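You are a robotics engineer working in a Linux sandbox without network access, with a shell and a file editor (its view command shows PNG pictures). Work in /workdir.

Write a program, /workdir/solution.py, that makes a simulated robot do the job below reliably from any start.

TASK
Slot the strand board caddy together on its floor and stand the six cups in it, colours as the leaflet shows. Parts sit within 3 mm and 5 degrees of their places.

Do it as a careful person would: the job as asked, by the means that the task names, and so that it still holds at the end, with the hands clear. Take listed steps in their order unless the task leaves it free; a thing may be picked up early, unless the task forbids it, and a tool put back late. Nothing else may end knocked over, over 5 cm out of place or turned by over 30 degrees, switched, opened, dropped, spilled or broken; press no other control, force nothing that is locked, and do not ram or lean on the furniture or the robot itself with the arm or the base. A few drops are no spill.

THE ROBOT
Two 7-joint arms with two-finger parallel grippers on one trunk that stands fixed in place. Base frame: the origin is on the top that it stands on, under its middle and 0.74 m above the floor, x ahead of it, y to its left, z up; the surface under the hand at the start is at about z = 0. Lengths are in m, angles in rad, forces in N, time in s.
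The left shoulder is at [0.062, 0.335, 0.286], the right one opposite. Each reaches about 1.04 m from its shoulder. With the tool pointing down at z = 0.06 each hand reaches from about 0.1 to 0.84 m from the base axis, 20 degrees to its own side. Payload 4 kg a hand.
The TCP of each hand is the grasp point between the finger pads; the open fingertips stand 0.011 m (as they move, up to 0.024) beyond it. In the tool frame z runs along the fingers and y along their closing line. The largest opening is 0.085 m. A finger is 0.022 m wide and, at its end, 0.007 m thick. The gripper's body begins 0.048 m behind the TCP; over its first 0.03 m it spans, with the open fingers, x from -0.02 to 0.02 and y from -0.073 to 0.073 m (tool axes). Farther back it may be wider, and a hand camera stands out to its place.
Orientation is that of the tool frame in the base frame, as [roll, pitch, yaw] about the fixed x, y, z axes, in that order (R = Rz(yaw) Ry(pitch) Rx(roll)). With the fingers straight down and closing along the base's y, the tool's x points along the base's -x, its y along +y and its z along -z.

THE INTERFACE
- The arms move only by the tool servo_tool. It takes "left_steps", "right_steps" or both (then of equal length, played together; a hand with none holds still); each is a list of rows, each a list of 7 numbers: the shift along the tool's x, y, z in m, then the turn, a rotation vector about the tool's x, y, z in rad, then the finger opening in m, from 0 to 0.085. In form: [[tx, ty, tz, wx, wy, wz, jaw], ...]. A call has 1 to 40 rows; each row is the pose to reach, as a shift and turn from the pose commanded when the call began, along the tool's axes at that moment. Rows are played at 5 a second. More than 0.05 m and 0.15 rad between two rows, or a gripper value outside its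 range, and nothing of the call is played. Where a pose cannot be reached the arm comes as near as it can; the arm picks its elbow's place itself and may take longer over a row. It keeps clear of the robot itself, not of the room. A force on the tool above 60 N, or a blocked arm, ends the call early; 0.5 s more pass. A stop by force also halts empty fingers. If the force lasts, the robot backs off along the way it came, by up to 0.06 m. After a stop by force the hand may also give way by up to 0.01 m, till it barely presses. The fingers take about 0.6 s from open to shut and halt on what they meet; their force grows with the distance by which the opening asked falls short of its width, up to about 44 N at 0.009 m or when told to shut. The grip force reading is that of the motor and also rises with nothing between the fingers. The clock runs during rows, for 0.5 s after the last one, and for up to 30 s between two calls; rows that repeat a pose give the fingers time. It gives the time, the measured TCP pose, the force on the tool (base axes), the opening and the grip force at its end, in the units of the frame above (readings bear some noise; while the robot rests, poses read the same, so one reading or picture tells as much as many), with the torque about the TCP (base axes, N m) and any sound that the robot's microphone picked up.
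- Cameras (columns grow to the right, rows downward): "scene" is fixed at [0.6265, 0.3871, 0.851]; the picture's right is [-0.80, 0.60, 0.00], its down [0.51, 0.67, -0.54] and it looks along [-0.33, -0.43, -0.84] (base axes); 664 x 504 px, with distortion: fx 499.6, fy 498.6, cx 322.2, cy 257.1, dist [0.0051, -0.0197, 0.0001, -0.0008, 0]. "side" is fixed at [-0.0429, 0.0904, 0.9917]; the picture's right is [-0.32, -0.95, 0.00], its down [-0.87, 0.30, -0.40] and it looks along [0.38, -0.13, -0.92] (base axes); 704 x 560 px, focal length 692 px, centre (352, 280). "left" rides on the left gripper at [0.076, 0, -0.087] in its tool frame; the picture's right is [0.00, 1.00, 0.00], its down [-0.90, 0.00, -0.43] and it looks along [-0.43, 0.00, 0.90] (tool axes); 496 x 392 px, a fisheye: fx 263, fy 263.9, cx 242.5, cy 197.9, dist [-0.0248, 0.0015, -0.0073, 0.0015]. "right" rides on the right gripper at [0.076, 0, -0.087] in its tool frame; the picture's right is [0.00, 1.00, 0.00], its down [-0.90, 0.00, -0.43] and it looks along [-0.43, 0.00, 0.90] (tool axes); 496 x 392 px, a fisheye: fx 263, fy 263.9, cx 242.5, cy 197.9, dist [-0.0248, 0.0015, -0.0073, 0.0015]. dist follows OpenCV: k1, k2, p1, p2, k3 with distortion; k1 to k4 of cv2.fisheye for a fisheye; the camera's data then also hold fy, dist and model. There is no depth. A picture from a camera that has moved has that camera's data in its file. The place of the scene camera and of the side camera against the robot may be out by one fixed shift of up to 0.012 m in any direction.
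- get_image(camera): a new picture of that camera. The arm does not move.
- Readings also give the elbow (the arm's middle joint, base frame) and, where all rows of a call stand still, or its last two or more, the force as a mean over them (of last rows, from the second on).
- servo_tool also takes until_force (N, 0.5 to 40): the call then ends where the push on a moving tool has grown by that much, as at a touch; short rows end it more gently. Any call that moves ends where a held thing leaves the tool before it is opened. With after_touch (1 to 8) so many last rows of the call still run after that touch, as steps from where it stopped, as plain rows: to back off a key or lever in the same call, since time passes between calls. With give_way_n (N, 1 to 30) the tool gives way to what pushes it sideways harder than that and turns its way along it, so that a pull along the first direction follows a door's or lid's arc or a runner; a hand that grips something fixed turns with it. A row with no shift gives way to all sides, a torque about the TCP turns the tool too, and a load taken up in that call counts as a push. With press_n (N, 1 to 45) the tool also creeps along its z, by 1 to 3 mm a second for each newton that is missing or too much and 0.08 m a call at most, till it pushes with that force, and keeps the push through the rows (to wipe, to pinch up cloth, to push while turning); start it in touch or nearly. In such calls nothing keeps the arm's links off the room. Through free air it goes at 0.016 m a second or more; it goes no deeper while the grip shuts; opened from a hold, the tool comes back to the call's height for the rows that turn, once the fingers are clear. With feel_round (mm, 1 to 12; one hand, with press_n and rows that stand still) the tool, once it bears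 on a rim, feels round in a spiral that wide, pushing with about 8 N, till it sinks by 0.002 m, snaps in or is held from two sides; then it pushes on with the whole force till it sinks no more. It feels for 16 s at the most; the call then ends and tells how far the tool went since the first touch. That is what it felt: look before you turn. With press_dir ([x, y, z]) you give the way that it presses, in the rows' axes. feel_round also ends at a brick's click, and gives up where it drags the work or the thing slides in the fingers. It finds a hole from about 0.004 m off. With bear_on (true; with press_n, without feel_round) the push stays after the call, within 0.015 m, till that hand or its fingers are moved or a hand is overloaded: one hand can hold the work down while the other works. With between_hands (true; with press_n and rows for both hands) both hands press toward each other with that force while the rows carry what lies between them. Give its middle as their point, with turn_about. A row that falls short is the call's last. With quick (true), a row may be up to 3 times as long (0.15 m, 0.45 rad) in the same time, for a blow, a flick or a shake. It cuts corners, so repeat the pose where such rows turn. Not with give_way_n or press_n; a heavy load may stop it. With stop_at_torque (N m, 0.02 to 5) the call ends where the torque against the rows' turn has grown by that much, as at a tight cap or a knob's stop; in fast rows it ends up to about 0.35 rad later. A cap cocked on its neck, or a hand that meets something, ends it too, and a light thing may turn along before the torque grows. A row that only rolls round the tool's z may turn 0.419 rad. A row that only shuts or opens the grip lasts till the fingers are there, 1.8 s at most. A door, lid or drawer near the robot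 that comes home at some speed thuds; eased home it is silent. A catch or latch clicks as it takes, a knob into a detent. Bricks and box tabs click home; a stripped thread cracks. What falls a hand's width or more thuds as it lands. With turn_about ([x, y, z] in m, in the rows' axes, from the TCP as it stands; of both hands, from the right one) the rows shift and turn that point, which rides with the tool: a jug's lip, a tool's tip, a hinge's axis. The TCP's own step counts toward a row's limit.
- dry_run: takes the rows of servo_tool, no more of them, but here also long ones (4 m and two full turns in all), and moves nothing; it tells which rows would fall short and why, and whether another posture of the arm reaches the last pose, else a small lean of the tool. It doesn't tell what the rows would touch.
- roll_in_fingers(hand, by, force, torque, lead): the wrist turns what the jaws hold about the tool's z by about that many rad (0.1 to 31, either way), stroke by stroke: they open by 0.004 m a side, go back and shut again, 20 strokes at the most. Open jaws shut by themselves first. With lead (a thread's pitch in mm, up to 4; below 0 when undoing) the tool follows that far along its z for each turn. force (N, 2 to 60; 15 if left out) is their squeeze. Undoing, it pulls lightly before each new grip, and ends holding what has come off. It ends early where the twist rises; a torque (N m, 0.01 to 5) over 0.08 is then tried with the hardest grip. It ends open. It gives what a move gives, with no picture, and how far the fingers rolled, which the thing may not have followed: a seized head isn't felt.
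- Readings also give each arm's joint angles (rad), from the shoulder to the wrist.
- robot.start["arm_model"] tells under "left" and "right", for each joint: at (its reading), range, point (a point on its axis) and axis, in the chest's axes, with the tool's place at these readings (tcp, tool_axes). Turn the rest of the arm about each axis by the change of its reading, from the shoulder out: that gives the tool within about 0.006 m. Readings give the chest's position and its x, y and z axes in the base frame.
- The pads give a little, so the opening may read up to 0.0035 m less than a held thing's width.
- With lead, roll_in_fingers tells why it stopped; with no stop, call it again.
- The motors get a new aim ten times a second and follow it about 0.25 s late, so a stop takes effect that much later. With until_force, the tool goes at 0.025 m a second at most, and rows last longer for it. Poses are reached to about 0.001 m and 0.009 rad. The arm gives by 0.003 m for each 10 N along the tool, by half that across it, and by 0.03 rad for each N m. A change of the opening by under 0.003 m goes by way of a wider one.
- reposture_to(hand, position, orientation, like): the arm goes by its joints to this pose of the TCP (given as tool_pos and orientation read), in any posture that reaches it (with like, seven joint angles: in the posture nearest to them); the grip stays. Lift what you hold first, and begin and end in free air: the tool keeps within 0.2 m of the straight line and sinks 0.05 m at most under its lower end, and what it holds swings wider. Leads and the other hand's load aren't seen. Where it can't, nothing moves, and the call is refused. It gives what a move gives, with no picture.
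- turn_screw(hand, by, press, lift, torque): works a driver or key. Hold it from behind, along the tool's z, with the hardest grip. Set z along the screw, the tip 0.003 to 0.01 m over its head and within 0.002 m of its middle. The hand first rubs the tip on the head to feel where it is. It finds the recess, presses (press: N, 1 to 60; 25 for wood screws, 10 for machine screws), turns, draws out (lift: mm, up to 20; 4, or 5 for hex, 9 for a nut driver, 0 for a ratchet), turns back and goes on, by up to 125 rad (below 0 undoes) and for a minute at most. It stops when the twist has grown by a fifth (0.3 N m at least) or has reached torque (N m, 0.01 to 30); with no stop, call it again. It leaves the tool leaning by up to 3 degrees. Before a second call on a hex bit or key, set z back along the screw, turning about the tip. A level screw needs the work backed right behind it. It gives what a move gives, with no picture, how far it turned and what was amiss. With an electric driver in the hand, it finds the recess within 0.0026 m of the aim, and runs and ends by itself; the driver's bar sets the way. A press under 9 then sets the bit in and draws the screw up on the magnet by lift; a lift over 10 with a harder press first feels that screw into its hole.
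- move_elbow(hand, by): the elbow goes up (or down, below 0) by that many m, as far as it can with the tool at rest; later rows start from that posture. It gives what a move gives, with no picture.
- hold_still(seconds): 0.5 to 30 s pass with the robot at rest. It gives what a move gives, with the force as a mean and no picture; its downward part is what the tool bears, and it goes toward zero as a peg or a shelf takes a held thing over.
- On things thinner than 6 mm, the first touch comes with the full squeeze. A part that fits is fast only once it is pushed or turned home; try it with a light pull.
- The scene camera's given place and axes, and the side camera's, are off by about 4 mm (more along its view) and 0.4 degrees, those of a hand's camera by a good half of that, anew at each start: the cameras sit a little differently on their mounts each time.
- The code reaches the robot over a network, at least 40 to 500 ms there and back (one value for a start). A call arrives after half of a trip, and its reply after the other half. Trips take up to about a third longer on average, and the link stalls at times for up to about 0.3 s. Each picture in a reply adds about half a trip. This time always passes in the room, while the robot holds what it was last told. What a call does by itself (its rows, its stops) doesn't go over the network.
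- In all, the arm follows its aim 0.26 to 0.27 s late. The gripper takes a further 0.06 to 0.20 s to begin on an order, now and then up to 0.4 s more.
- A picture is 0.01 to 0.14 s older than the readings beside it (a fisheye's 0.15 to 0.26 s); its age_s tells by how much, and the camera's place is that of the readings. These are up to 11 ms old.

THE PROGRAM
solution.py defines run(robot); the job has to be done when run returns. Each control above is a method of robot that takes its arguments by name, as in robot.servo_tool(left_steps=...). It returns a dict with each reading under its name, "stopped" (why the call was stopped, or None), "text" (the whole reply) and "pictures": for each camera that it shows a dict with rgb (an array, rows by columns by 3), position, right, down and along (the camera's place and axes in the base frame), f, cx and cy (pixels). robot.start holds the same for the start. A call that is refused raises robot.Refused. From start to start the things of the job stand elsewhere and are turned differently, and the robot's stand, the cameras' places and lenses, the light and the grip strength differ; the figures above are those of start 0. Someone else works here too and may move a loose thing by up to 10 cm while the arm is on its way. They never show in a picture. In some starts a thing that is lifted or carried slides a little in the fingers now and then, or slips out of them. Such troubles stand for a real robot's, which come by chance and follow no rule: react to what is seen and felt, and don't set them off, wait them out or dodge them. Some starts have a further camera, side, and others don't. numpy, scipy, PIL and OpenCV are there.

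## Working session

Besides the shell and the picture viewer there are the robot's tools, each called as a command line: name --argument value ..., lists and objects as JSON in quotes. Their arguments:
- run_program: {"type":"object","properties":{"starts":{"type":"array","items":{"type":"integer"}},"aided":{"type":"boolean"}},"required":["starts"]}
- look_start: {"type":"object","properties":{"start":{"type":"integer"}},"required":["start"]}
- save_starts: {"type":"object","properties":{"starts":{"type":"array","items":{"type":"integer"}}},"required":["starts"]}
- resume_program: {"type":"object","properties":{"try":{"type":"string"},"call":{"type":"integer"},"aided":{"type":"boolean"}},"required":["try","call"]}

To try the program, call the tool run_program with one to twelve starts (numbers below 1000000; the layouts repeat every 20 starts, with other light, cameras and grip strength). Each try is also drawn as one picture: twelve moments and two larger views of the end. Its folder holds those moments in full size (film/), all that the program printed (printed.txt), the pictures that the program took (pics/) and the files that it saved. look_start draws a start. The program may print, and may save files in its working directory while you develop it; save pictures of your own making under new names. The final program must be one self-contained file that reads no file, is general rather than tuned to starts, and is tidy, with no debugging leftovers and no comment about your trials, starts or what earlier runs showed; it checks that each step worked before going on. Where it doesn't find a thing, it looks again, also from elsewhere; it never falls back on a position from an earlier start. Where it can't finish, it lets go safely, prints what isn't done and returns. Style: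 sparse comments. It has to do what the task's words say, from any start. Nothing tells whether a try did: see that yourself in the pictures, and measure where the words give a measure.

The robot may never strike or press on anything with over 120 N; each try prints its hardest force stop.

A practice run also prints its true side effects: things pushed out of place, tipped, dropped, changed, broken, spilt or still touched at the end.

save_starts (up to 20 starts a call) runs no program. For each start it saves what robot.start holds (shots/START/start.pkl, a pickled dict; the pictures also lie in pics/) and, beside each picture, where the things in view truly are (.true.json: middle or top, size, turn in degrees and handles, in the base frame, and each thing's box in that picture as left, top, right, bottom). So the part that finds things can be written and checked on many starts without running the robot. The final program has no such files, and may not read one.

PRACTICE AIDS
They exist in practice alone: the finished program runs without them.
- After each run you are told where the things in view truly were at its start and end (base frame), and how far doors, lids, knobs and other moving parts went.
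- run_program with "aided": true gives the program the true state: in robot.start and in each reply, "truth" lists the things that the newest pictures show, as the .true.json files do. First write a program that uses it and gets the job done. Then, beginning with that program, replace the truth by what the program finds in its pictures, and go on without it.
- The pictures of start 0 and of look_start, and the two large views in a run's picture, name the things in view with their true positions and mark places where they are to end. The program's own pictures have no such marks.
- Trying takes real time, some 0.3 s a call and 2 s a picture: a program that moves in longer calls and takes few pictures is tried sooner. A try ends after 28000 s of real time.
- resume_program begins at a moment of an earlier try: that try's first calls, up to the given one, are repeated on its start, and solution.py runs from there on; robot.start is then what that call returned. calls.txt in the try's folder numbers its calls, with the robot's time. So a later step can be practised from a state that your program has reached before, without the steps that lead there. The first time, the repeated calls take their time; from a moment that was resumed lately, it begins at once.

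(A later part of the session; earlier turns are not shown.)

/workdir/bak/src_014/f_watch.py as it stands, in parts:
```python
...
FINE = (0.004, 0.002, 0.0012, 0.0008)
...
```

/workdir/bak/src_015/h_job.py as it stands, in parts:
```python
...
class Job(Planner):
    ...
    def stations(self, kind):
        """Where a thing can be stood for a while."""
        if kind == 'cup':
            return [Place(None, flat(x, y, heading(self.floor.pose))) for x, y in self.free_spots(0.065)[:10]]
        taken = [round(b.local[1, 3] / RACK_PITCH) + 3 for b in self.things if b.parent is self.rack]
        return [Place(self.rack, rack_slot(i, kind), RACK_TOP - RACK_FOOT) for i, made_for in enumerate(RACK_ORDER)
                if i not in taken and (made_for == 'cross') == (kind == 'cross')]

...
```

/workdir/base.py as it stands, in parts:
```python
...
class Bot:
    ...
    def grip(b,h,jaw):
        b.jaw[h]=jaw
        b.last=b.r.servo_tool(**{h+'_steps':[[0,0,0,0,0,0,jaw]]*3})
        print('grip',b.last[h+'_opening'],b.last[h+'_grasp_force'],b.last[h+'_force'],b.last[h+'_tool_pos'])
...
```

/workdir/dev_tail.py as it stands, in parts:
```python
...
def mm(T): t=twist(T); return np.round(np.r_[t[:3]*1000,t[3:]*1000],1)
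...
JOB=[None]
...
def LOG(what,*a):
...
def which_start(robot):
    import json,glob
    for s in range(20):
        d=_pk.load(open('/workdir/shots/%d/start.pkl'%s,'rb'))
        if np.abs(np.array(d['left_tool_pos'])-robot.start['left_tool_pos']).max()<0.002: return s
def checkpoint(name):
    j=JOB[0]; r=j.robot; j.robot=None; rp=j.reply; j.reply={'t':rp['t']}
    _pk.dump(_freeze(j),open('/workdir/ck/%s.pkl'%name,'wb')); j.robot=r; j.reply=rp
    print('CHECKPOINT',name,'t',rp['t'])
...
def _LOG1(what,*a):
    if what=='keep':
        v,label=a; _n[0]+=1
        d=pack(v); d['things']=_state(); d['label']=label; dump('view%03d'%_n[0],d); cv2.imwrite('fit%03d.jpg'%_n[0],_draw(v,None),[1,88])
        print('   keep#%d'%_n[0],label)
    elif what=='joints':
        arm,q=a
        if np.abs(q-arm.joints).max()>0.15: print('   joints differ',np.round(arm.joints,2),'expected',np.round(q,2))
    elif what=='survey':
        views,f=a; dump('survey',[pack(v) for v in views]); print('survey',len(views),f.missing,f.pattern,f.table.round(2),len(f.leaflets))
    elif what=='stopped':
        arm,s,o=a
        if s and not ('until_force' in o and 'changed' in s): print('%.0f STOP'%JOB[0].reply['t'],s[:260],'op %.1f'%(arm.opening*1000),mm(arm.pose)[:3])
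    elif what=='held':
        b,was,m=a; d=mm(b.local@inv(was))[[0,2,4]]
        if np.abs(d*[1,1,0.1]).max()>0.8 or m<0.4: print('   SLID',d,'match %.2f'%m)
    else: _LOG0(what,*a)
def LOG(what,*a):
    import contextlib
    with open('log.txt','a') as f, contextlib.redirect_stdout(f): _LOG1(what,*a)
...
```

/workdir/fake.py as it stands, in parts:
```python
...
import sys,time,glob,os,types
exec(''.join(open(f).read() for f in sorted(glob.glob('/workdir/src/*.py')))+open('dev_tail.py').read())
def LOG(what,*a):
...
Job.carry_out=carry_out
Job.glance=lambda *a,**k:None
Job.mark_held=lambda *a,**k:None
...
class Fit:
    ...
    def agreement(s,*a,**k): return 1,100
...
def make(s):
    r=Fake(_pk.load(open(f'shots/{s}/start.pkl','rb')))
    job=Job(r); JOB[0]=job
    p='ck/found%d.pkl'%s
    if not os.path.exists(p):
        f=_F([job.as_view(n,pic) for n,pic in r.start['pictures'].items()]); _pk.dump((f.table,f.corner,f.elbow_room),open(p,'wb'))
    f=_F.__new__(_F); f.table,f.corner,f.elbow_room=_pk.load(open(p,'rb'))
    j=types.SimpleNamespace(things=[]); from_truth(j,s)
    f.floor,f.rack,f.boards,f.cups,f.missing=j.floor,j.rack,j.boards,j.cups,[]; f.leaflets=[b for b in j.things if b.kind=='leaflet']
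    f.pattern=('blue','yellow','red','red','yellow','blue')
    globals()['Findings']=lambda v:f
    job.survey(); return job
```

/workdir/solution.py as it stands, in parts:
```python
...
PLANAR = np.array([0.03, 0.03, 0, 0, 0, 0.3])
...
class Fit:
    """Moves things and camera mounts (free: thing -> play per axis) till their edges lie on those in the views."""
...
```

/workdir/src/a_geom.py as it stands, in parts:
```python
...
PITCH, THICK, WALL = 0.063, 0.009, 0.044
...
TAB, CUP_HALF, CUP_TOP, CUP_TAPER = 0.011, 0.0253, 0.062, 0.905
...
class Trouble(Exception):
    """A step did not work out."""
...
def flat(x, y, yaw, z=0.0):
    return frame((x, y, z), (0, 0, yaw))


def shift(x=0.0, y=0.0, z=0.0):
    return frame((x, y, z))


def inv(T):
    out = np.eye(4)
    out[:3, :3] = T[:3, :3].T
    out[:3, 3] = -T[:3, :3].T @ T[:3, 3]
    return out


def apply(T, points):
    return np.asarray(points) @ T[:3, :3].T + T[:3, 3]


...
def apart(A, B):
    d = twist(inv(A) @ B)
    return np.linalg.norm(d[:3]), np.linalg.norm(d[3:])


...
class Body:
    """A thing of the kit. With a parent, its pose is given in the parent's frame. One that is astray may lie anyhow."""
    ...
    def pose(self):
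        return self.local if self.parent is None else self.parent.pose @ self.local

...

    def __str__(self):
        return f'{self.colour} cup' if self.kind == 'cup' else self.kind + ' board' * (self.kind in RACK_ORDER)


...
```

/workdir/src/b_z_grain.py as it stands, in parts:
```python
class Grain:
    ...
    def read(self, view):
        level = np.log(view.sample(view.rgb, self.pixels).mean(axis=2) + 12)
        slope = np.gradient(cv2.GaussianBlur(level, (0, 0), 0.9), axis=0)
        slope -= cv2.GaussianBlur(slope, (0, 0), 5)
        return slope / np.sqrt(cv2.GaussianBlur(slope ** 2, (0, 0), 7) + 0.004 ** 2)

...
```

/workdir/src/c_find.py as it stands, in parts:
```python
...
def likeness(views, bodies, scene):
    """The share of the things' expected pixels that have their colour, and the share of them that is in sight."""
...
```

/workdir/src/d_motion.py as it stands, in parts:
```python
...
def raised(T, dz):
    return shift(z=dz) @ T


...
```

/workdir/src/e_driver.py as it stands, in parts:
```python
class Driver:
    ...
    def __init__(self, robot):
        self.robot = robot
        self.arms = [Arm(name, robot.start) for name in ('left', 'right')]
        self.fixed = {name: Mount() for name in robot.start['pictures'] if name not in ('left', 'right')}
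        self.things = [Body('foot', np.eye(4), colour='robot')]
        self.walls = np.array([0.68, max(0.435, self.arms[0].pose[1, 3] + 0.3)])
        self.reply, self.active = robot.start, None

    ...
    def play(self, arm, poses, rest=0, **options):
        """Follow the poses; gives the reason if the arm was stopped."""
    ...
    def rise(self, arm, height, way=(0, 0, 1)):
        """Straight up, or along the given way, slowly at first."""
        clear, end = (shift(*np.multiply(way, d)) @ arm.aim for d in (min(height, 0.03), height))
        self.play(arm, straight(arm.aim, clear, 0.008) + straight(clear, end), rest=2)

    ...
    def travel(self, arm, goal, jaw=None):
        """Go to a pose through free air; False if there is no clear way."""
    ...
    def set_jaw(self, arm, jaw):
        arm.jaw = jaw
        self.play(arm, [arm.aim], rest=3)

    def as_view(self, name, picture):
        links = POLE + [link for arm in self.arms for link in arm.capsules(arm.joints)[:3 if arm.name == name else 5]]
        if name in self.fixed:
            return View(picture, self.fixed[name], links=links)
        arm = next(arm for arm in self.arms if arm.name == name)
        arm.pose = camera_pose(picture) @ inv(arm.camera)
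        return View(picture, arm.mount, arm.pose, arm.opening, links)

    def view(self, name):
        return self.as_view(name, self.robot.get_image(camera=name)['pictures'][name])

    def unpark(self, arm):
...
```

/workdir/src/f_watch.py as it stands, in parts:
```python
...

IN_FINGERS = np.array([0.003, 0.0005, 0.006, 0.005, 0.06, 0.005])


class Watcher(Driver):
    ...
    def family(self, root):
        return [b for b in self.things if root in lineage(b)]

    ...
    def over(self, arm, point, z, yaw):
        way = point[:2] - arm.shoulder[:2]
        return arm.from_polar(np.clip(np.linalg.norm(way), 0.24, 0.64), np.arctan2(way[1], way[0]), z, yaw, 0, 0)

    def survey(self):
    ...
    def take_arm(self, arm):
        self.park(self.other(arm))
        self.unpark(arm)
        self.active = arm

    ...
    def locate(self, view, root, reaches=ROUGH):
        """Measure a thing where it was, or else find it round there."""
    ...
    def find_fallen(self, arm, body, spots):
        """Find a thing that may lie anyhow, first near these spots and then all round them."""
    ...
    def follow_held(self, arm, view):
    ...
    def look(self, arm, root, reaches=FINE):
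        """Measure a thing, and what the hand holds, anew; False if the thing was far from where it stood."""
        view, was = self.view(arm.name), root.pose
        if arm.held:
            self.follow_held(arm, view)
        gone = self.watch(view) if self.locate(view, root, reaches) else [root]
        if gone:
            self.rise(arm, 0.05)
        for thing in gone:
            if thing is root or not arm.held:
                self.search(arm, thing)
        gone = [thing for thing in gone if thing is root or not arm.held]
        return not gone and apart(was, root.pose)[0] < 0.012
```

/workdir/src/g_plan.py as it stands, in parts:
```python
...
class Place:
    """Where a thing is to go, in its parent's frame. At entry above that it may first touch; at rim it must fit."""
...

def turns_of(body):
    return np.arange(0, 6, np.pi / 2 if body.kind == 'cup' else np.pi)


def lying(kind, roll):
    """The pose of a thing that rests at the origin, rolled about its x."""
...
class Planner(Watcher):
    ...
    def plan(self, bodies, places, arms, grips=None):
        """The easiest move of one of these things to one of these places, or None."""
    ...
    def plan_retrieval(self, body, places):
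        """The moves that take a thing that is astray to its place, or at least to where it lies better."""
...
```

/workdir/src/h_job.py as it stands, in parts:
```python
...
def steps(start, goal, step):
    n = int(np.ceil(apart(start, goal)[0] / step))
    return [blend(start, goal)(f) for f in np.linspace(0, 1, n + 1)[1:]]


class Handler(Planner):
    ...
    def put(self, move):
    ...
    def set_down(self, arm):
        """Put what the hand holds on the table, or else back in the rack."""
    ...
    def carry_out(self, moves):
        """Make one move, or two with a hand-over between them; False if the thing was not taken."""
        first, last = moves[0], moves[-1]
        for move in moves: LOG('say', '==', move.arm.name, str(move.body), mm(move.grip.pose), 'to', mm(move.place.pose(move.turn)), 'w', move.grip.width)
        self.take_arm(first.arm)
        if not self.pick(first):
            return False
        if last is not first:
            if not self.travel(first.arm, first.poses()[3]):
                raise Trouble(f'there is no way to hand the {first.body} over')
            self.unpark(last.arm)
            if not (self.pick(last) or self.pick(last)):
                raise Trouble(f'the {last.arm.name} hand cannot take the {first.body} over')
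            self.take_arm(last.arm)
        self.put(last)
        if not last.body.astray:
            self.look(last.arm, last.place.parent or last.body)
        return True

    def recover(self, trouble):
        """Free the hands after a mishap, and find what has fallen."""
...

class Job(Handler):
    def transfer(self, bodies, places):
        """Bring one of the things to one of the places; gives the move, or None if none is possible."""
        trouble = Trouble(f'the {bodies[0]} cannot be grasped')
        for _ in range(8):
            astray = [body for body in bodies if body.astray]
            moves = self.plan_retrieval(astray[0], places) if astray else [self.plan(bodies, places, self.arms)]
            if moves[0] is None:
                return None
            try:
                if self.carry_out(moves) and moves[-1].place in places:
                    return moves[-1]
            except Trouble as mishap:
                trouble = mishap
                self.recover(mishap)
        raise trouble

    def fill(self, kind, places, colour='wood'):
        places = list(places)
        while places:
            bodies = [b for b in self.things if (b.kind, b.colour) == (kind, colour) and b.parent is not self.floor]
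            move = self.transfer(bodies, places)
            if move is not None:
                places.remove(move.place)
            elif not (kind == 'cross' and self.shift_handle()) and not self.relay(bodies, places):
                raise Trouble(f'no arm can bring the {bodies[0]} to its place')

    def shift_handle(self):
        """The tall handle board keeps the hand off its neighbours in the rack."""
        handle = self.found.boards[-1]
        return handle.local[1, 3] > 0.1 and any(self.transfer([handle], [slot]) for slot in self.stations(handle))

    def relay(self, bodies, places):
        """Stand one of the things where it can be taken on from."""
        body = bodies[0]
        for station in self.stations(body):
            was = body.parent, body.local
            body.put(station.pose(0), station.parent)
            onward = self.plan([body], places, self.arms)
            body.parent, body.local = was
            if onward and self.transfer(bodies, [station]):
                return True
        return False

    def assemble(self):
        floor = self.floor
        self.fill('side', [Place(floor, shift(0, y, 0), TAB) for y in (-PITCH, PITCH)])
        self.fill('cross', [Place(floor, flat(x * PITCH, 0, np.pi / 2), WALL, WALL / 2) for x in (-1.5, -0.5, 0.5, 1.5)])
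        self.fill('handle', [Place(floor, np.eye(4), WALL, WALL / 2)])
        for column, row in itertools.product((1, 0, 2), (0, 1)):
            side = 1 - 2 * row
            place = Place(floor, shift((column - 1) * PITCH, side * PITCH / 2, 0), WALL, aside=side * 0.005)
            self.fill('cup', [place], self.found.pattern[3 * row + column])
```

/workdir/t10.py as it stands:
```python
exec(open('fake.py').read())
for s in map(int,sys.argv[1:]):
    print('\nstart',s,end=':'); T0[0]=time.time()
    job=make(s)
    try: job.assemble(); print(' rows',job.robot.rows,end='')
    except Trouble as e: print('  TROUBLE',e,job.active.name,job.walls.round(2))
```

```bash
cd /workdir && cat src/c_find.py
```

```text
# ---------------------------------------------------------------- finding things

LABELS = ('unseen', 'table', 'rack', 'wood', 'white', 'red', 'yellow', 'blue', 'other')
CELL = 0.004


def robot_mask(view):
    mask = np.zeros(view.rgb.shape[:2], np.uint8)
    back = inv(view.pose)
    for a, b, radius in view.links:
        for p in apply(back, np.linspace(a, b, 16)):
            span = np.linalg.norm(p)
            if span > radius + 0.02 and p[2] > 0.3 * span:
                stretch = 1.1 if view.fisheye else (span / p[2]) ** 1.5
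                size = view.focal[0] * stretch * np.tan(np.arcsin((radius + 0.01) / span))
                cv2.circle(mask, np.int32(view.lens(p)).tolist(), int(size), 1, -1)
    if view.hand is not None:
        solids = gripper_solids(view.jaw)
        for corners in solids[:2] + solids[5:]:
            p = apply(back @ view.hand, np.vstack([corners, (corners + np.roll(corners, 1, axis=0)) / 2]))
            cv2.fillConvexPoly(mask, cv2.convexHull(np.int32(view.lens(p))), 1)
    pixels = np.stack(np.meshgrid(*map(np.arange, view.size)), axis=-1)
    return (cv2.dilate(mask, np.ones((9, 9))) > 0) | ~view.inside(pixels, 1)


def label(view):
    """Each pixel's index in LABELS; colours are judged against the table's."""
    if view.labels is None:
        smooth = cv2.GaussianBlur(view.rgb, (0, 0), 0.8)
        level = np.log(smooth + 8)
        tint = level[..., ::2] - level[..., 1:2]
        unseen = robot_mask(view) | (smooth.max(axis=2) < 14)
        if view.mount.tint is None:
            uv = view.project(np.array(list(itertools.product(np.arange(0.05, 0.65, 0.01), np.arange(-0.55, 0.45, 0.01), [0]))))
            seen = view.sample(tint, uv[view.inside(uv)])
            green = np.minimum(-seen[:, 0], 0.03 - seen[:, 1])
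            view.mount.tint = np.median(seen[green > np.quantile(green, 0.75)], axis=0)
            for _ in range(6):
                view.mount.tint = seen[np.argsort(np.linalg.norm(seen - view.mount.tint, axis=1))[:len(seen) // 4]].mean(axis=0)
        a, b = np.moveaxis(tint - view.mount.tint, -1, 0)
        table = np.hypot(a + 0.01, b - 0.01) < 0.085
        unseen |= table & (smooth[..., 2] > 248)
        pale = (a > 0.05) & (a < 0.37) & (b > -0.37) & (b < 0.13)
        bright = smooth[..., 0] > min(1.25 * np.median(np.r_[smooth[..., 0][table & ~unseen], 120]), 235)
        view.labels = np.select(
            [unseen, table, np.hypot(a + 0.06, b - 0.17) < 0.09, pale & (a - b > 0.17), pale & bright,
             (a > 0.4) & (b > 0.1 - 0.25 * a), (b < -0.37) & (a < 0.45 - 0.15 * b), (b > 0.26) & (a < 0.08)], range(8), 8).astype(np.uint8)
    return view.labels


def labels_at(view, points):
    u, v = np.moveaxis(np.clip(np.rint(view.project(points)), 0, view.size - 1).astype(int), -1, 0)
    return label(view)[v, u]


def worth(rest=-1.0, **values):
    return np.array([0] + [values.get(name, rest) for name in LABELS[1:]], np.float32)


LOOKS_LIKE = {'wood': worth(-0.2, wood=1, white=0.8, table=-1), 'rack': worth(-0.6, rack=1, wood=0, white=0),
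              'paper': worth(0.45, white=1, table=-1, rack=-1, other=0),
              **{c: worth(-0.6, table=-1, **{c: 1}) for c in COLOURS}}


def likeness(views, bodies, scene):
    """The share of the things' expected pixels that have their colour, and the share of them that is in sight."""
    corners = np.vstack([apply(b.pose, b.shape.corners) for b in bodies])
    middle = (corners.min(axis=0) + corners.max(axis=0)) / 2
    marks = np.linspace(-1, 1, 50) * np.linalg.norm(corners - middle, axis=1).max()
    everything = bodies + [b for b in scene if b not in bodies]
    planes = np.concatenate([placed_planes(b.shape.planes, b.pose) for b in everything])
    owner = np.concatenate([[i] * len(b.shape.planes) for i, b in enumerate(everything)])
    fits = np.array([LOOKS_LIKE[b.colour] > 0.5 for b in bodies])
    good = seen = sight = 0
    for view in views:
        eye = view.pose[:3, 3]
        points = middle + np.stack(np.meshgrid(marks, marks), axis=-1).reshape(-1, 2) @ np.linalg.svd([middle - eye])[2][1:]
        points = points[np.isfinite(first_hits(eye, points, planes[owner < len(bodies)])[0])]
        labels = labels_at(view, points)
        first = owner[first_hits(eye, points, planes)[1]]
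        use = (first < len(bodies)) & (labels > 0)
        good, seen = good + fits[first[use], labels[use]].sum(), seen + use.sum()
        sight = max(sight, use.sum() / max(len(use), 1))
    return good / max(seen, 1), sight


class Chart:
    """Views laid over one another on level planes above a part of the table."""

    def __init__(self, views, low=(-0.15, -0.95), high=(0.95, 0.85)):
        self.views, self.planes = views, {}
        self.grid = np.stack(np.meshgrid(*(np.arange(a, b, CELL) for a, b in zip(low, high))), axis=-1)

    def evidence(self, z, values):
        if z not in self.planes:
            points = np.dstack([self.grid, np.full(self.grid.shape[:2], z)])
            self.planes[z] = np.array([labels_at(view, points) for view in self.views])
        return values[self.planes[z]].sum(axis=0) / ((self.planes[z] > 0).sum(axis=0) + 0.3).astype(np.float32)

    def bare(self):
        return self.evidence(0.0, worth(-0.25, table=1)) > 0.1

    def guesses(self, body, levels, yaws, count):
        """Likely places of a thing that keeps its height and lean: (score, pose), the best first."""
        rest = shift(*-body.pose[:2, 3]) @ body.pose
        size = np.linalg.norm(apply(rest, body.shape.corners)[:, :2], axis=1).max()
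        reach = int((size + 0.03) / CELL)
        cells = np.stack(np.meshgrid(*[CELL * np.arange(-reach, reach + 1)] * 2), axis=-1)
        values = LOOKS_LIKE[body.colour]
        maps = [self.evidence(z, values) for z in levels] + [self.evidence(levels[0], worth(0, table=1) - (values > 0.5))]
        planes = placed_planes(body.shape.planes, rest)
        outside = [gaps(planes, np.insert(cells.reshape(-1, 2), 2, z, axis=1)).reshape(cells.shape[:2]) for z in levels]
        parts = [gap < 0.001 for gap in outside] + [(outside[0] > 0.006) & (outside[0] < 0.026)]
        shares = [0.6 / len(levels)] * len(levels) + [0.4]
        parts = [np.float32(share * part / part.sum()) for share, part in zip(shares, parts)]
        best, best_yaw = np.full(self.grid.shape[:2], -9, np.float32), np.zeros(self.grid.shape[:2])
        for yaw in yaws:
            turn = cv2.getRotationMatrix2D((reach, reach), -np.degrees(yaw), 1)
            score = sum(cv2.filter2D(image, -1, cv2.warpAffine(part, turn, part.shape), borderType=cv2.BORDER_CONSTANT)
                        for image, part in zip(maps, parts))
            best_yaw[score > best], best = yaw, np.maximum(best, score)
        found = []
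        for _ in range(count):
            at = np.unravel_index(best.argmax(), best.shape)
            found.append((best[at], flat(*self.grid[at], best_yaw[at]) @ rest))
            best[np.linalg.norm(self.grid - self.grid[at], axis=-1) < 1.2 * size] = -9
        return found


def read_pattern(views, leaflet):
    """The colours in the leaflet's picture from above: two rows of three squares, 37 mm apart."""
    across, up = np.meshgrid(np.arange(-0.23, 0.23, 0.002), np.arange(0.33, -0.02, -0.002))
    face = apply(leaflet.pose, np.dstack([across, up * 0.589, up * 0.808]))
    readings = []
    for view in views:
        labels = labels_at(view, face)
        shares = np.array([cv2.blur(np.float32(labels == LABELS.index(c)), (7, 7)) for c in COLOURS])
        squares = np.array([np.roll(shares, (-18 * row, -int(18.5 * column)), axis=(1, 2)) for row in (0, 1) for column in (0, 1, 2)])
        between = np.roll(shares.sum(axis=0), (-9, -9), axis=(0, 1)) + np.roll(shares.sum(axis=0), (-9, -28), axis=(0, 1))
        score = squares.max(axis=1).min(axis=0) - between / 2
        row, column = np.unravel_index(score.argmax(), score.shape)
        reading = tuple(COLOURS[i] for i in squares[:, :, row, column].argmax(axis=1))
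        if score.max() > 0.5 and sorted(reading) == sorted(2 * COLOURS):
            readings.append(reading)
    return max(readings, key=readings.count, default=None)


LEVELS = {'floor': [0.011], 'rack': [0.021], 'cup': [0.058, 0.03, 0.005], 'leaflet': [0.002, 0.08]}
SYMMETRY = {'floor': np.pi, 'rack': np.pi / 2, 'cup': np.pi / 2}


def standing_guesses(chart, body, count):
    step = 0.1 if body.kind == 'cup' else 0.04
    yaws = np.arange(-0.28, 0.29, 0.035) if body.kind == 'leaflet' else np.arange(-0.5, 0.5, step / SYMMETRY[body.kind]) * SYMMETRY[body.kind]
    return chart.guesses(body, LEVELS[body.kind], yaws, count)


class Findings:
    """The kit and its surroundings as the first views show them."""

    def __init__(self, views):
        chart = Chart(views)
        self.missing, self.leaflets, self.cups, self.pattern = [], [], [], None
        self.floor = Body('floor', shift(z=FLOOR_TOP))
        self.rack = Body('rack', np.eye(4), colour='rack')
        self.boards = [Body(kind, rack_slot(i, kind), self.rack) for i, kind in enumerate(RACK_ORDER)]
        for body, least in ((self.floor, 0.6), (self.rack, 0.3)):
            score, body.local = standing_guesses(chart, body, 1)[0]
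            self.missing += [str(body)] * int(score < least)
        turns = [self.rack.local @ flat(0, 0, k * np.pi / 2) for k in range(4)]
        self.rack.local = max(turns, key=lambda T: likeness(views, [Body('handle', T @ self.boards[-1].local)], [])[0])
        for colour in COLOURS:
            for score, T in standing_guesses(chart, Body('cup', np.eye(4), colour=colour), 2):
                self.cups.append(Body('cup', T, colour=colour))
                self.missing += [f'{colour} cup'] * int(score < 0.42 or likeness(views, self.cups[-1:], [])[0] < 0.55)
        for score, T in standing_guesses(chart, Body('leaflet', flat(0, 0, -np.pi / 2), colour='paper'), 3):
            leaflet = Body('leaflet', T, colour='paper')
            if score > 0.2 and likeness(views, [leaflet], [])[0] > 0.42 and all(apart(T, b.pose)[0] > 0.4 for b in self.leaflets):
                self.leaflets.append(leaflet)
                self.pattern = self.pattern or read_pattern(views, leaflet)
        self.missing += ['colour pattern'] * (self.pattern is None)
        bare = chart.bare()
        self.table = np.array([chart.grid[0, bare.sum(axis=0) > 25, 0].max(), chart.grid[bare.sum(axis=1) > 50, 0, 1].max()]) - 0.015
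        for body in [self.floor, self.rack] + self.cups:
            corners = apply(body.pose, body.shape.corners)[:, :2]
            outline = corners + 0.015 * unit(corners - body.pose[:2, 3])
            bare = cv2.fillConvexPoly(np.uint8(bare), cv2.convexHull(np.int32((outline - chart.grid[0, 0]) / CELL)), 1)
        self.corner, self.elbow_room = chart.grid[0, 0], CELL * cv2.distanceTransform(bare, cv2.DIST_L2, 5)

    def bare_round(self, x, y):
        """How far the table is bare round a point, the kit's own parts aside."""
        column, row = np.clip(np.int32((np.array([x, y]) - self.corner) / CELL), 0, np.array(self.elbow_room.shape[::-1]) - 1)
        return self.elbow_room[row, column]
```

```bash
cd /workdir && cp -r src bak/src_016 && python3 - <<'E'
s=open('src/h_job.py').read()
s=s.replace('''        self.put(last)
        if not last.body.astray:
            self.look(last.arm, last.place.parent or last.body)
        return True
''','''        self.put(last)
        if not last.body.astray:
            self.look(last.arm, last.place.parent or last.body)
        return last.place.parent is not self.floor or not self.misfits(last.arm, [self.latest], [last.body])
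''')
s=s.replace('''        """Make one move, or two with a hand-over between them; False if the thing was not taken."""''','''        """Make one move, or two with a hand-over between them; False if the thing is not in its place after all."""''')
i=s.index('class Job(Handler):')
s=s[:i]+'''class Job(Handler):
    def __init__(self, robot):
        super().__init__(robot)
        self.done, self.steps = {}, []

    def lay_out(self):
        """The leaflet's steps: kind, colour and places."""
        floor = self.floor
        self.steps = [('side', 'wood', [Place(floor, shift(0, y, 0), TAB) for y in (-PITCH, PITCH)]),
                      ('cross', 'wood', [Place(floor, flat(x * PITCH, 0, np.pi / 2), WALL, WALL / 2) for x in (-1.5, -0.5, 0.5, 1.5)]),
                      ('handle', 'wood', [Place(floor, np.eye(4), WALL, WALL / 2)])]
        for column, (row, side) in itertools.product((1, 0, 2), enumerate((1, -1))):
            place = Place(floor, shift((column - 1) * PITCH, side * PITCH / 2, 0), WALL, aside=side * 0.005)
            self.steps.append(('cup', self.found.pattern[3 * row + column], [place]))

    def transfer(self, bodies, places):
        """Bring one of the things to one of the places; gives the move, or None if none is possible."""
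        trouble = Trouble(f'the {bodies[0]} cannot be brought to its place')
        for _ in range(10):
            first = [body for body in bodies if body.astray or body.parent is self.floor][:1]
            moves = self.plan_retrieval(first[0], places) if first else [self.plan(bodies, places, self.arms)]
            if moves[0] is None:
                return None
            try:
                if self.carry_out(moves) and moves[-1].place in places:
                    return moves[-1]
            except Trouble as mishap:
                trouble = mishap
                self.recover(mishap)
        raise trouble

    def fill(self, kind, colour, places):
        while places := [place for place in places if place not in self.done.values()]:
            bodies = [b for b in self.things if (b.kind, b.colour) == (kind, colour) and b not in self.done]
            move = self.transfer(bodies, places)
            if move is not None:
                self.done[move.body] = move.place
            elif not (kind == 'cross' and self.shift_handle()) and not self.relay(bodies, places):
                raise Trouble(f'no arm can bring the {bodies[0]} to its place')

    def shift_handle(self):
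        """The tall handle board keeps the hand off its neighbours in the rack."""
        handle = self.found.boards[-1]
        return handle.local[1, 3] > 0.1 and any(self.transfer([handle], [slot]) for slot in self.stations(handle))

    def relay(self, bodies, places):
        """Stand one of the things where it can be taken on from."""
        body = bodies[0]
        for station in self.stations(body):
            was = body.parent, body.local
            body.put(station.pose(0), station.parent)
            onward = self.plan([body], places, self.arms)
            body.parent, body.local = was
            if onward and self.transfer(bodies, [station]):
                return True
        return False

    def inspect(self):
        """Look the finished caddy over from both sides and from above."""
        arm = min(self.arms, key=lambda a: abs(np.linalg.norm(a.shoulder - self.floor.middle) - 0.5) + 0.1 * (a is not self.active))
        self.take_arm(arm)
        goals = [self.over(arm, self.floor.middle, 0.2, yaw) @ shift(0.03) for yaw in (1.9, 0, -1.9)]
        views = [self.view(arm.name) for goal in goals if self.travel(arm, goal, 0.085)]
        if not (views and self.locate(views[0], self.floor)):
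            raise Trouble('the caddy cannot be looked over')
        return self.misfits(arm, views, list(self.done))

    def assemble(self):
        self.survey()
        self.lay_out()
        for _ in range(4):
            for step in self.steps:
                self.fill(*step)
            wrong = self.inspect()
            self.done = {part: place for part, place in self.done.items() if part not in wrong}
            if not wrong or any(part.kind != 'cup' for part in wrong):
                return

    def stand_back(self):
        """Let go of what is held, where it cannot fall far, and take the hands away."""
        for arm in sorted(self.arms, key=lambda a: a.pose[2, 3]):
            if arm.held:
                with contextlib.suppress(Trouble, self.robot.Refused):
                    self.set_down(arm)
            if arm.held:
                arm.held = None
                self.play(arm, steps(arm.aim, raised(arm.aim, -arm.aim[2, 3]), 0.004), until_force=5)
                self.set_jaw(arm, arm.grip.jaw)
            self.rise(arm, max(0.0, 0.28 - arm.aim[2, 3]))

    def undone(self):
        names = [str(Body(kind, None, colour=colour)) for kind, colour, places in self.steps for place in places
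                 if place not in self.done.values()]
        return names if self.steps else ['all parts']


def run(robot):
    job = Job(robot)
    JOB[0] = job  # LOG
    try:
        job.assemble()
    except (Trouble, robot.Refused) as trouble:
        print(f'Stopped: {trouble}.')
        LOG('say', 'TROUBLE', trouble)
    with contextlib.suppress(Trouble, robot.Refused):
        job.stand_back()
    print('Not in place: ' + ', '.join(job.undone()) + '.' if job.undone() else 'The caddy is together and the six cups stand in it.')
'''
open('src/h_job.py','w').write(s)
s=open('src/f_watch.py').read()
s+='''
    def misfits(self, arm, views, parts):
        """Those parts of the caddy that the views do not show in their places; they are left where they are seen."""
        plays = {part: CUP_PLAY if part.kind == 'cup' else BOARD_PLAY for part in parts}
        fit, wrong = Fit(views, self.family(self.floor), self.things, {self.floor: PLANAR, **plays}, FINE), []
        LOG('look', arm, views, fit)
        for part in parts:
            place, middle = fit.origin[part], shift(*part.shape.middle)
            off, turn = apart(place @ middle, part.local @ middle)
            share, sight = likeness(views, [part], self.things)
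            LOG('say', '   seat', str(part), mm(inv(self.floor.local @ middle) @ self.floor.local @ shift(*(part.local - place)[:3, 3]) @ middle)[:3], 'at', mm(place)[:2], 'off %.1f turn %.1f ag %.2f like %.2f %.2f' % (1000 * off, np.degrees(turn), fit.agreement(part)[0], share, sight))
            if sight > 0.15 and (share < 0.6 or fit.agreement(part)[0] < 0.3):
                self.find_fallen(arm, part, [part.middle])
                off, turn = apart(self.floor.pose @ place @ middle, part.pose @ middle)
                part.astray = off > 0.008
                part.put(part.pose, None if part.astray else self.floor)
            if off > 0.0026 or turn > 0.07:
                wrong.append(part)
            else:
                part.local = place
        return wrong
'''
s=s.replace('''IN_FINGERS = np.array([0.003, 0.0005, 0.006, 0.005, 0.06, 0.005])
''','''IN_FINGERS = np.array([0.003, 0.0005, 0.006, 0.005, 0.06, 0.005])
CUP_PLAY, BOARD_PLAY = (0.002, 0.002, 0.0005, 0.01, 0.01, 0.05), (0.001, 0.0005, 0.003, 0.01, 0.02, 0.005)
''')
s=s.replace('''        view, was = self.view(arm.name), root.pose
        if arm.held:
            self.follow_held(arm, view)
        gone =''','''        view, was = self.view(arm.name), root.pose
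        if arm.held:
            self.follow_held(arm, view)
        gone =''')
open('src/f_watch.py','w').write(s)
s=open('src/e_driver.py').read()
s=s.replace('''        return self.as_view(name, self.robot.get_image(camera=name)['pictures'][name])
''','''        self.latest = self.as_view(name, self.robot.get_image(camera=name)['pictures'][name])
        return self.latest
''').replace("self.reply, self.active = robot.start, None","self.reply, self.active, self.latest = robot.start, None, None")
open('src/e_driver.py','w').write(s)
E
sed -n 1,162p src/c_z_fallen.py
```

```text
# ---------------------------------------------------------------- finding what has fallen

ANY_WAY = np.array([0.01, 0.01, 0.01, 0.15, 0.15, 0.15])


def distance_to(body, points):
    return gaps(body.shape.planes, apply(inv(body.pose), points))


class Relief:
    """Depths of the wood that two views, side by side, both show."""
    FOCAL, HALF, NEAREST, RANGE = 330.0, 250, 24, 112

    def __init__(self, views, spot):
        self.view, eyes = views[0], [view.pose[:3, 3] for view in views]
        across, sight = unit(eyes[1] - eyes[0]), spot - np.mean(eyes, axis=0)
        along = unit(sight - across * (sight @ across))
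        self.axes, self.eye = np.c_[across, np.cross(along, across), along], eyes[0]
        spare = self.NEAREST + self.RANGE
        u, v = np.meshgrid(np.arange(-self.HALF - spare, self.HALF), np.arange(-self.HALF, self.HALF))
        rays = np.dstack([u + 30, v, np.full(u.shape, self.FOCAL)]) @ self.axes.T / self.FOCAL
        pictures = [np.uint8(view.sample(view.rgb, view.project(eye + rays))) for view, eye in zip(views, eyes)]
        matcher = cv2.StereoSGBM_create(self.NEAREST, self.RANGE, 5, P1=400, P2=2400, disp12MaxDiff=1, preFilterCap=31,
                                        uniquenessRatio=12, speckleWindowSize=120, speckleRange=1, mode=cv2.STEREO_SGBM_MODE_HH)
        parallax, rays = matcher.compute(*pictures)[:, spare:] / 16, rays[:, spare:]
        depth = self.FOCAL * np.linalg.norm(eyes[1] - eyes[0]) / np.maximum(parallax, 1)
        points = self.eye + rays * depth[..., None]
        wood = np.all([np.isin(labels_at(view, points), (3, 4)) for view in views], axis=0)
        good = wood & (parallax > self.NEAREST) & (np.abs(points[..., 2] - 0.07) < 0.075)
        self.depth, self.points = np.where(good, depth, 0), points[good]

    def sees_past(self, points):
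        """Whether the sight goes on beyond these points."""
        local = (points - self.eye) @ self.axes
        u, v = np.moveaxis(np.int32(local[..., :2] / np.maximum(local[..., 2:], 0.01) * self.FOCAL + (self.HALF - 29.5, self.HALF + 0.5)), -1, 0)
        beyond = np.pad(self.depth, 1)[np.clip(v + 1, 0, 2 * self.HALF + 1), np.clip(u + 1, 0, 2 * self.HALF + 1)] > local[..., 2] + 0.003
        labels = labels_at(self.view, points)
        return beyond | (labels == 1) | ((labels == 2) & (points[..., 2] > RACK_TOP))


def stray_points(reliefs, scene, spot):
    """Wood that no known thing accounts for."""
    points = np.vstack([relief.points for relief in reliefs])
    points = points[np.unique((points / 0.002).round(), axis=0, return_index=True)[1]]
    points = points[(points[:, 2] > 0.003) & (np.linalg.norm(points[:, :2] - spot[:2], axis=1) < 0.3)]
    for body in scene:
        points = points[distance_to(body, points) > (0.03 if body.kind == 'leaflet' else 0.003)]
    return points


def plane_guesses(points, eye):
    """Frames whose x-z plane may be the middle plane of a board among these points."""
    chance, rest = np.random.default_rng(0), points
    for _ in range(3):
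        if len(rest) < 50:
            break
        a, b, c = rest[np.array([chance.choice(len(rest), 3, replace=False) for _ in range(500)]).T]
        normals, few = unit(np.cross(b - a, c - a)), rest[::len(rest) // 1500 + 1]
        best = (np.abs(few @ normals.T - (a * normals).sum(axis=1)) < 0.0015).sum(axis=0).argmax()
        face = rest[np.abs((rest - a[best]) @ normals[best]) < 0.002]
        middle = np.median(face, axis=0)
        axes = np.linalg.svd(face - face.mean(axis=0), full_matrices=False)[2]
        out = axes[2] * np.sign((eye - middle) @ axes[2])
        T = frame(middle - out * ((middle - face.mean(axis=0)) @ out + THICK / 2))
        T[:3, :3] = np.c_[axes[0], out, np.cross(axes[0], out)]
        yield T
        yield T @ frame(turn=(np.pi / 2, 0, 0))
        rest = rest[np.abs((rest - a[best]) @ normals[best]) > 0.003]
    a, b = points[chance.integers(len(points), size=(2, 300))]
    off = np.linalg.norm(np.cross(points[::len(points) // 800 + 1, None] - a, unit(b - a)), axis=2)
    best = ((off < 0.005).sum(axis=0) * (np.linalg.norm(b - a, axis=1) > 0.04)).argmax()
    strip = points[np.linalg.norm(np.cross(points - a[best], unit(b - a)[best]), axis=1) < 0.007]
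    way = np.linalg.svd(strip - strip.mean(axis=0), full_matrices=False)[2][0]
    for roll in np.arange(-0.75, 0.76, 0.25):
        yield flat(*strip.mean(axis=0)[:2], np.arctan2(way[1], way[0]), strip[:, 2].mean()) @ frame(turn=(0, -np.arcsin(way[2]), 0)) @ frame(turn=(roll, 0, 0))


def match_outlines(body, planes, points, reliefs):
    """For each plane, the score and the best pose of a board within it."""
    cell, size, angles = 0.002, 240, np.radians(np.arange(0, 360, 3))
    marks = cell * (np.arange(size) - size // 2)
    x, z = np.meshgrid(marks, marks)
    middle = shift(*body.shape.middle)
    inside = distance_to(Body(body.kind, inv(middle)), np.c_[x.ravel(), 0 * x.ravel(), z.ravel()]) < 0.0005
    turned = [cv2.warpAffine(np.float32(inside.reshape(x.shape)), cv2.getRotationMatrix2D((size // 2,) * 2, np.degrees(a), 1), x.shape)
              for a in angles]
    spectra = np.conj(np.fft.rfft2(np.fft.ifftshift(turned, axes=(1, 2))))
    for plane in planes:
        faces = [apply(plane, np.dstack([x, 0 * x + y, z])) for y in (-0.003, 0.003)]
        local = apply(inv(plane), points)
        at = np.int32(local[(np.abs(local[:, 1]) < 0.0065) & (np.abs(local).max(axis=1) < marks[-1])][:, ::2] / cell + size // 2 + 0.5)
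        image = np.zeros(x.shape, np.float32)
        image[at[:, 1], at[:, 0]] = 1
        image -= 1.5 * np.mean([relief.sees_past(face) for relief in reliefs for face in faces], axis=0)
        image -= 0.05 + (np.maximum(*faces)[..., 2] < 0)
        scores = np.fft.irfft2(spectra * np.fft.rfft2(image))
        turn, row, column = np.unravel_index(scores.argmax(), scores.shape)
        yield scores.max(), plane @ frame((marks[column], 0, marks[row]), (0, angles[turn], 0)) @ inv(middle)


def find_board(body, pairs, scene, spot):
    """Set a board to where it lies in these pairs of views; gives how sure that is, from 0 to 2."""
    views, reliefs = [view for pair in pairs for view in pair], [Relief(pair, spot) for pair in pairs]
    points = stray_points(reliefs, scene, spot)
    if len(points) < 150:
        return 0
    guesses = match_outlines(body, plane_guesses(points, np.mean([relief.eye for relief in reliefs], axis=0)), points, reliefs)
    found = []
    for score, body.local in sorted(guesses, key=lambda guess: -guess[0])[:4]:
        fit = Fit(views, [body], scene, {body: ANY_WAY}, ROUGH[1:])
        share = np.mean(np.abs(distance_to(body, points)) < 0.0025)
        LOG('say', '   guess %.0f' % score, 'ag %.2f %d' % fit.agreement(), 'share %.2f' % share, mm(body.local), mm(inv(fit.origin[body]) @ body.local))
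        found.append((fit.agreement()[0] + share, body.local))
    score, body.local = max(found, key=lambda guess: guess[0])
    return score


def silhouette(view, body):
    mask = np.zeros(view.rgb.shape[:2], np.uint8)
    corners = apply(body.pose, body.shape.corners)
    points = np.vstack([corners[:, None] * f + corners * (1 - f) for f in (0.25, 0.5)]).reshape(-1, 3)
    return cv2.fillConvexPoly(mask, cv2.convexHull(np.int32(view.project(points) + 0.5)), 1)


def find_cup(body, pairs, scene, spot):
    """Set a cup to where it lies in these pairs of views; gives how sure that is, from 0 to 2."""
    views, images = [view for pair in pairs for view in pair], []
    for view in views:
        image = worth(-0.4, table=-1, **{body.colour: 1})[label(view)]
        for other in scene:
            if other.colour in (body.colour, 'paper'):
                image[(cv2.dilate(silhouette(view, other), np.ones((5, 5))) > 0) & (image > 0)] = 0
        images.append(image)
    marks = np.arange(-0.28, 0.28, 0.005)
    grid = np.stack(np.meshgrid(spot[0] + marks, spot[1] + marks, np.arange(0.025, 0.12, 0.007)), axis=-1)
    votes = sum(view.sample(cv2.blur(image, (31, 31)), view.project(grid)) for view, image in zip(views, images))
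    centre, middle = grid[np.unravel_index(votes.argmax(), votes.shape)], shift(z=CUP_TOP / 2)

    def cover(T):
        body.local = T @ inv(middle)
        return sum(cv2.sumElems(image * silhouette(view, body))[0] for view, image in zip(views, images))

    def climb(T):
        best = cover(T)
        for size in (0.008, 0.004, 0.004, 0.002):
            for step in size * np.vstack([np.eye(6), -np.eye(6)]) * (1, 1, 1, 30, 30, 30):
                while (score := cover(nudged := shift(*step[:3]) @ T @ frame(turn=step[3:]))) > best:
                    best, T = score, nudged
        return best, T
    turns = [frame(centre, turn) for turn in itertools.product((-0.5, 0, 0.5), (-0.5, 0, 0.5), (-0.5, 0, 0.5))]
    block = max((climb(T) for T in sorted(turns, key=cover)[-3:]), key=lambda guess: guess[0])[1]
    found = []
    for turn in np.pi / 2 * np.array([(0, 0, 0), (1, 0, 0), (-1, 0, 0), (0, 1, 0), (0, -1, 0), (2, 0, 0)]):
        body.local = climb(block @ frame(turn=turn))[1] @ inv(middle)
        fit = Fit(views, [body], scene, {body: ANY_WAY}, ROUGH[1:])
        sunk = min(0, apply(body.local, body.shape.corners)[:, 2].min() + 0.004)
        LOG('say', '   guess', 'ag %.2f %d' % fit.agreement(), 'cover %.0f' % cover(body.local @ middle), 'sunk %.1f' % (sunk * 1000), mm(body.local @ middle)[:3], body.local[:3, 2].round(2))
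        found.append((fit.agreement()[0] + likeness(views, [body], scene)[0] + 20 * sunk, body.local))
    score, body.local = max(found, key=lambda guess: guess[0])
    return score
```

```bash
cd /workdir && python3 - <<'E'
s=open('src/h_job.py').read()
s=s.replace('self.done, self.steps','self.done, self.stages').replace('self.steps','self.stages').replace("for step in self.stages:\n                self.fill(*step)","for stage in self.stages:\n                self.fill(*stage)")
s=s.replace("""    except (Trouble, robot.Refused) as trouble:
        print(f'Stopped: {trouble}.')
        LOG('say', 'TROUBLE', trouble)""","""    except Exception as trouble:
        print(f'Stopped: {trouble}.')
        LOG('trouble', trouble)""")
open('src/h_job.py','w').write(s)
s=open('src/f_watch.py').read()
i=s.index("        for part in parts:\n            place, middle")
s=s[:i]+'''        for part in parts:
            place, (share, sight) = fit.origin[part], likeness(views, [part], self.things)
            LOG('say', '   seat', str(part), np.round(1000 * (part.middle - apply(self.floor.pose @ place, part.shape.middle)), 1), 'at', np.round(1000 * part.middle, 1), 'off %.1f turn %.1f' % tuple(part.off(self.floor.pose @ place) * (1000, 57.3)), 'ag %.2f like %.2f %.2f' % (fit.agreement(part)[0], share, sight))
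            if sight > 0.15 and (share < 0.6 or fit.agreement(part)[0] < 0.3):
                self.find_fallen(arm, part, [part.middle])
                part.astray = np.any(part.off(self.floor.pose @ place) > (0.008, 0.2))
                part.put(part.pose, None if part.astray else self.floor)
            if np.any(part.off(self.floor.pose @ place) > (0.0026, 0.07)):
                wrong.append(part)
            else:
                part.local = place
        return wrong
'''
open('src/f_watch.py','w').write(s)
s=open('src/a_geom.py').read()
s=s.replace('''    def __str__(self):
        return f'{self.colour} cup\'''','''    @property
    def turns(self):
        """The turns about its upright after which it looks the same."""
        return np.arange(0, 6, np.pi / 2 if self.kind == 'cup' else np.pi)

    def off(self, pose):
        """Distance and angle from a pose."""
        middle = shift(*self.shape.middle)
        return np.min([apart(pose @ flat(0, 0, turn) @ middle, self.pose @ middle) for turn in self.turns], axis=0)

    def __str__(self):
        return f'{self.colour} cup\'''')
open('src/a_geom.py','w').write(s)
s=open('src/g_plan.py').read()
s=s.replace('''def turns_of(body):
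    return np.arange(0, 6, np.pi / 2 if body.kind == 'cup' else np.pi)


''','').replace('turns_of(body)','body.turns')
open('src/g_plan.py','w').write(s)
s=open('src/h_job.py').read()
s=s.replace('turns_of(body)','body.turns')
open('src/h_job.py','w').write(s)
s=open('dev_tail.py').read()
s=s.replace("""    if what=='keep':""","""    if what=='trouble':
        import traceback; j=JOB[0]
        print('%.0f TROUBLE'%j.reply['t'],a[0],j.reply['stopped'])
        if not isinstance(a[0],Trouble): print(traceback.format_exc()[-1500:])
        try:
            checkpoint('t%s'%which_start(j.robot))
            for n in list(j.fixed)+[a.name for a in j.arms if a is j.active]: _LOG1('keep',j.view(n),'end')
        except Exception: print(traceback.format_exc()[-500:])
    elif what=='keep':""")
open('dev_tail.py','w').write(s)
s=open('fake.py').read()
s=s.replace("Job.glance=lambda","Job.misfits=lambda *a:[]\nJob.locate=lambda *a:True\nJob.latest=None\nJob.glance=lambda").replace("    job.survey(); return job","    return job")
open('fake.py','w').write(s)
s=open('t10.py').read()
s=s.replace("job.assemble();","job.assemble(); job.stand_back(); print(job.undone(),end='');")
open('t10.py','w').write(s)
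E
grep -n "turns_of" src/*.py; OMP_NUM_THREADS=1 timeout 500 python3 t10.py 7 | cut -c1-300; ./build.sh dev_tail.py
```

```text
start 7:^ Lsi(3) Lsi(1) Lcr(1) Lcr(1) Lcr(1) Lha(1) Lcr(1) Lha(1) Rye(3) Rye(2) Rblp(2) Lrep/0.5(7) Lrep/0.5(4)^ Rblp/0.5(1)^^^[] rows 2813
```

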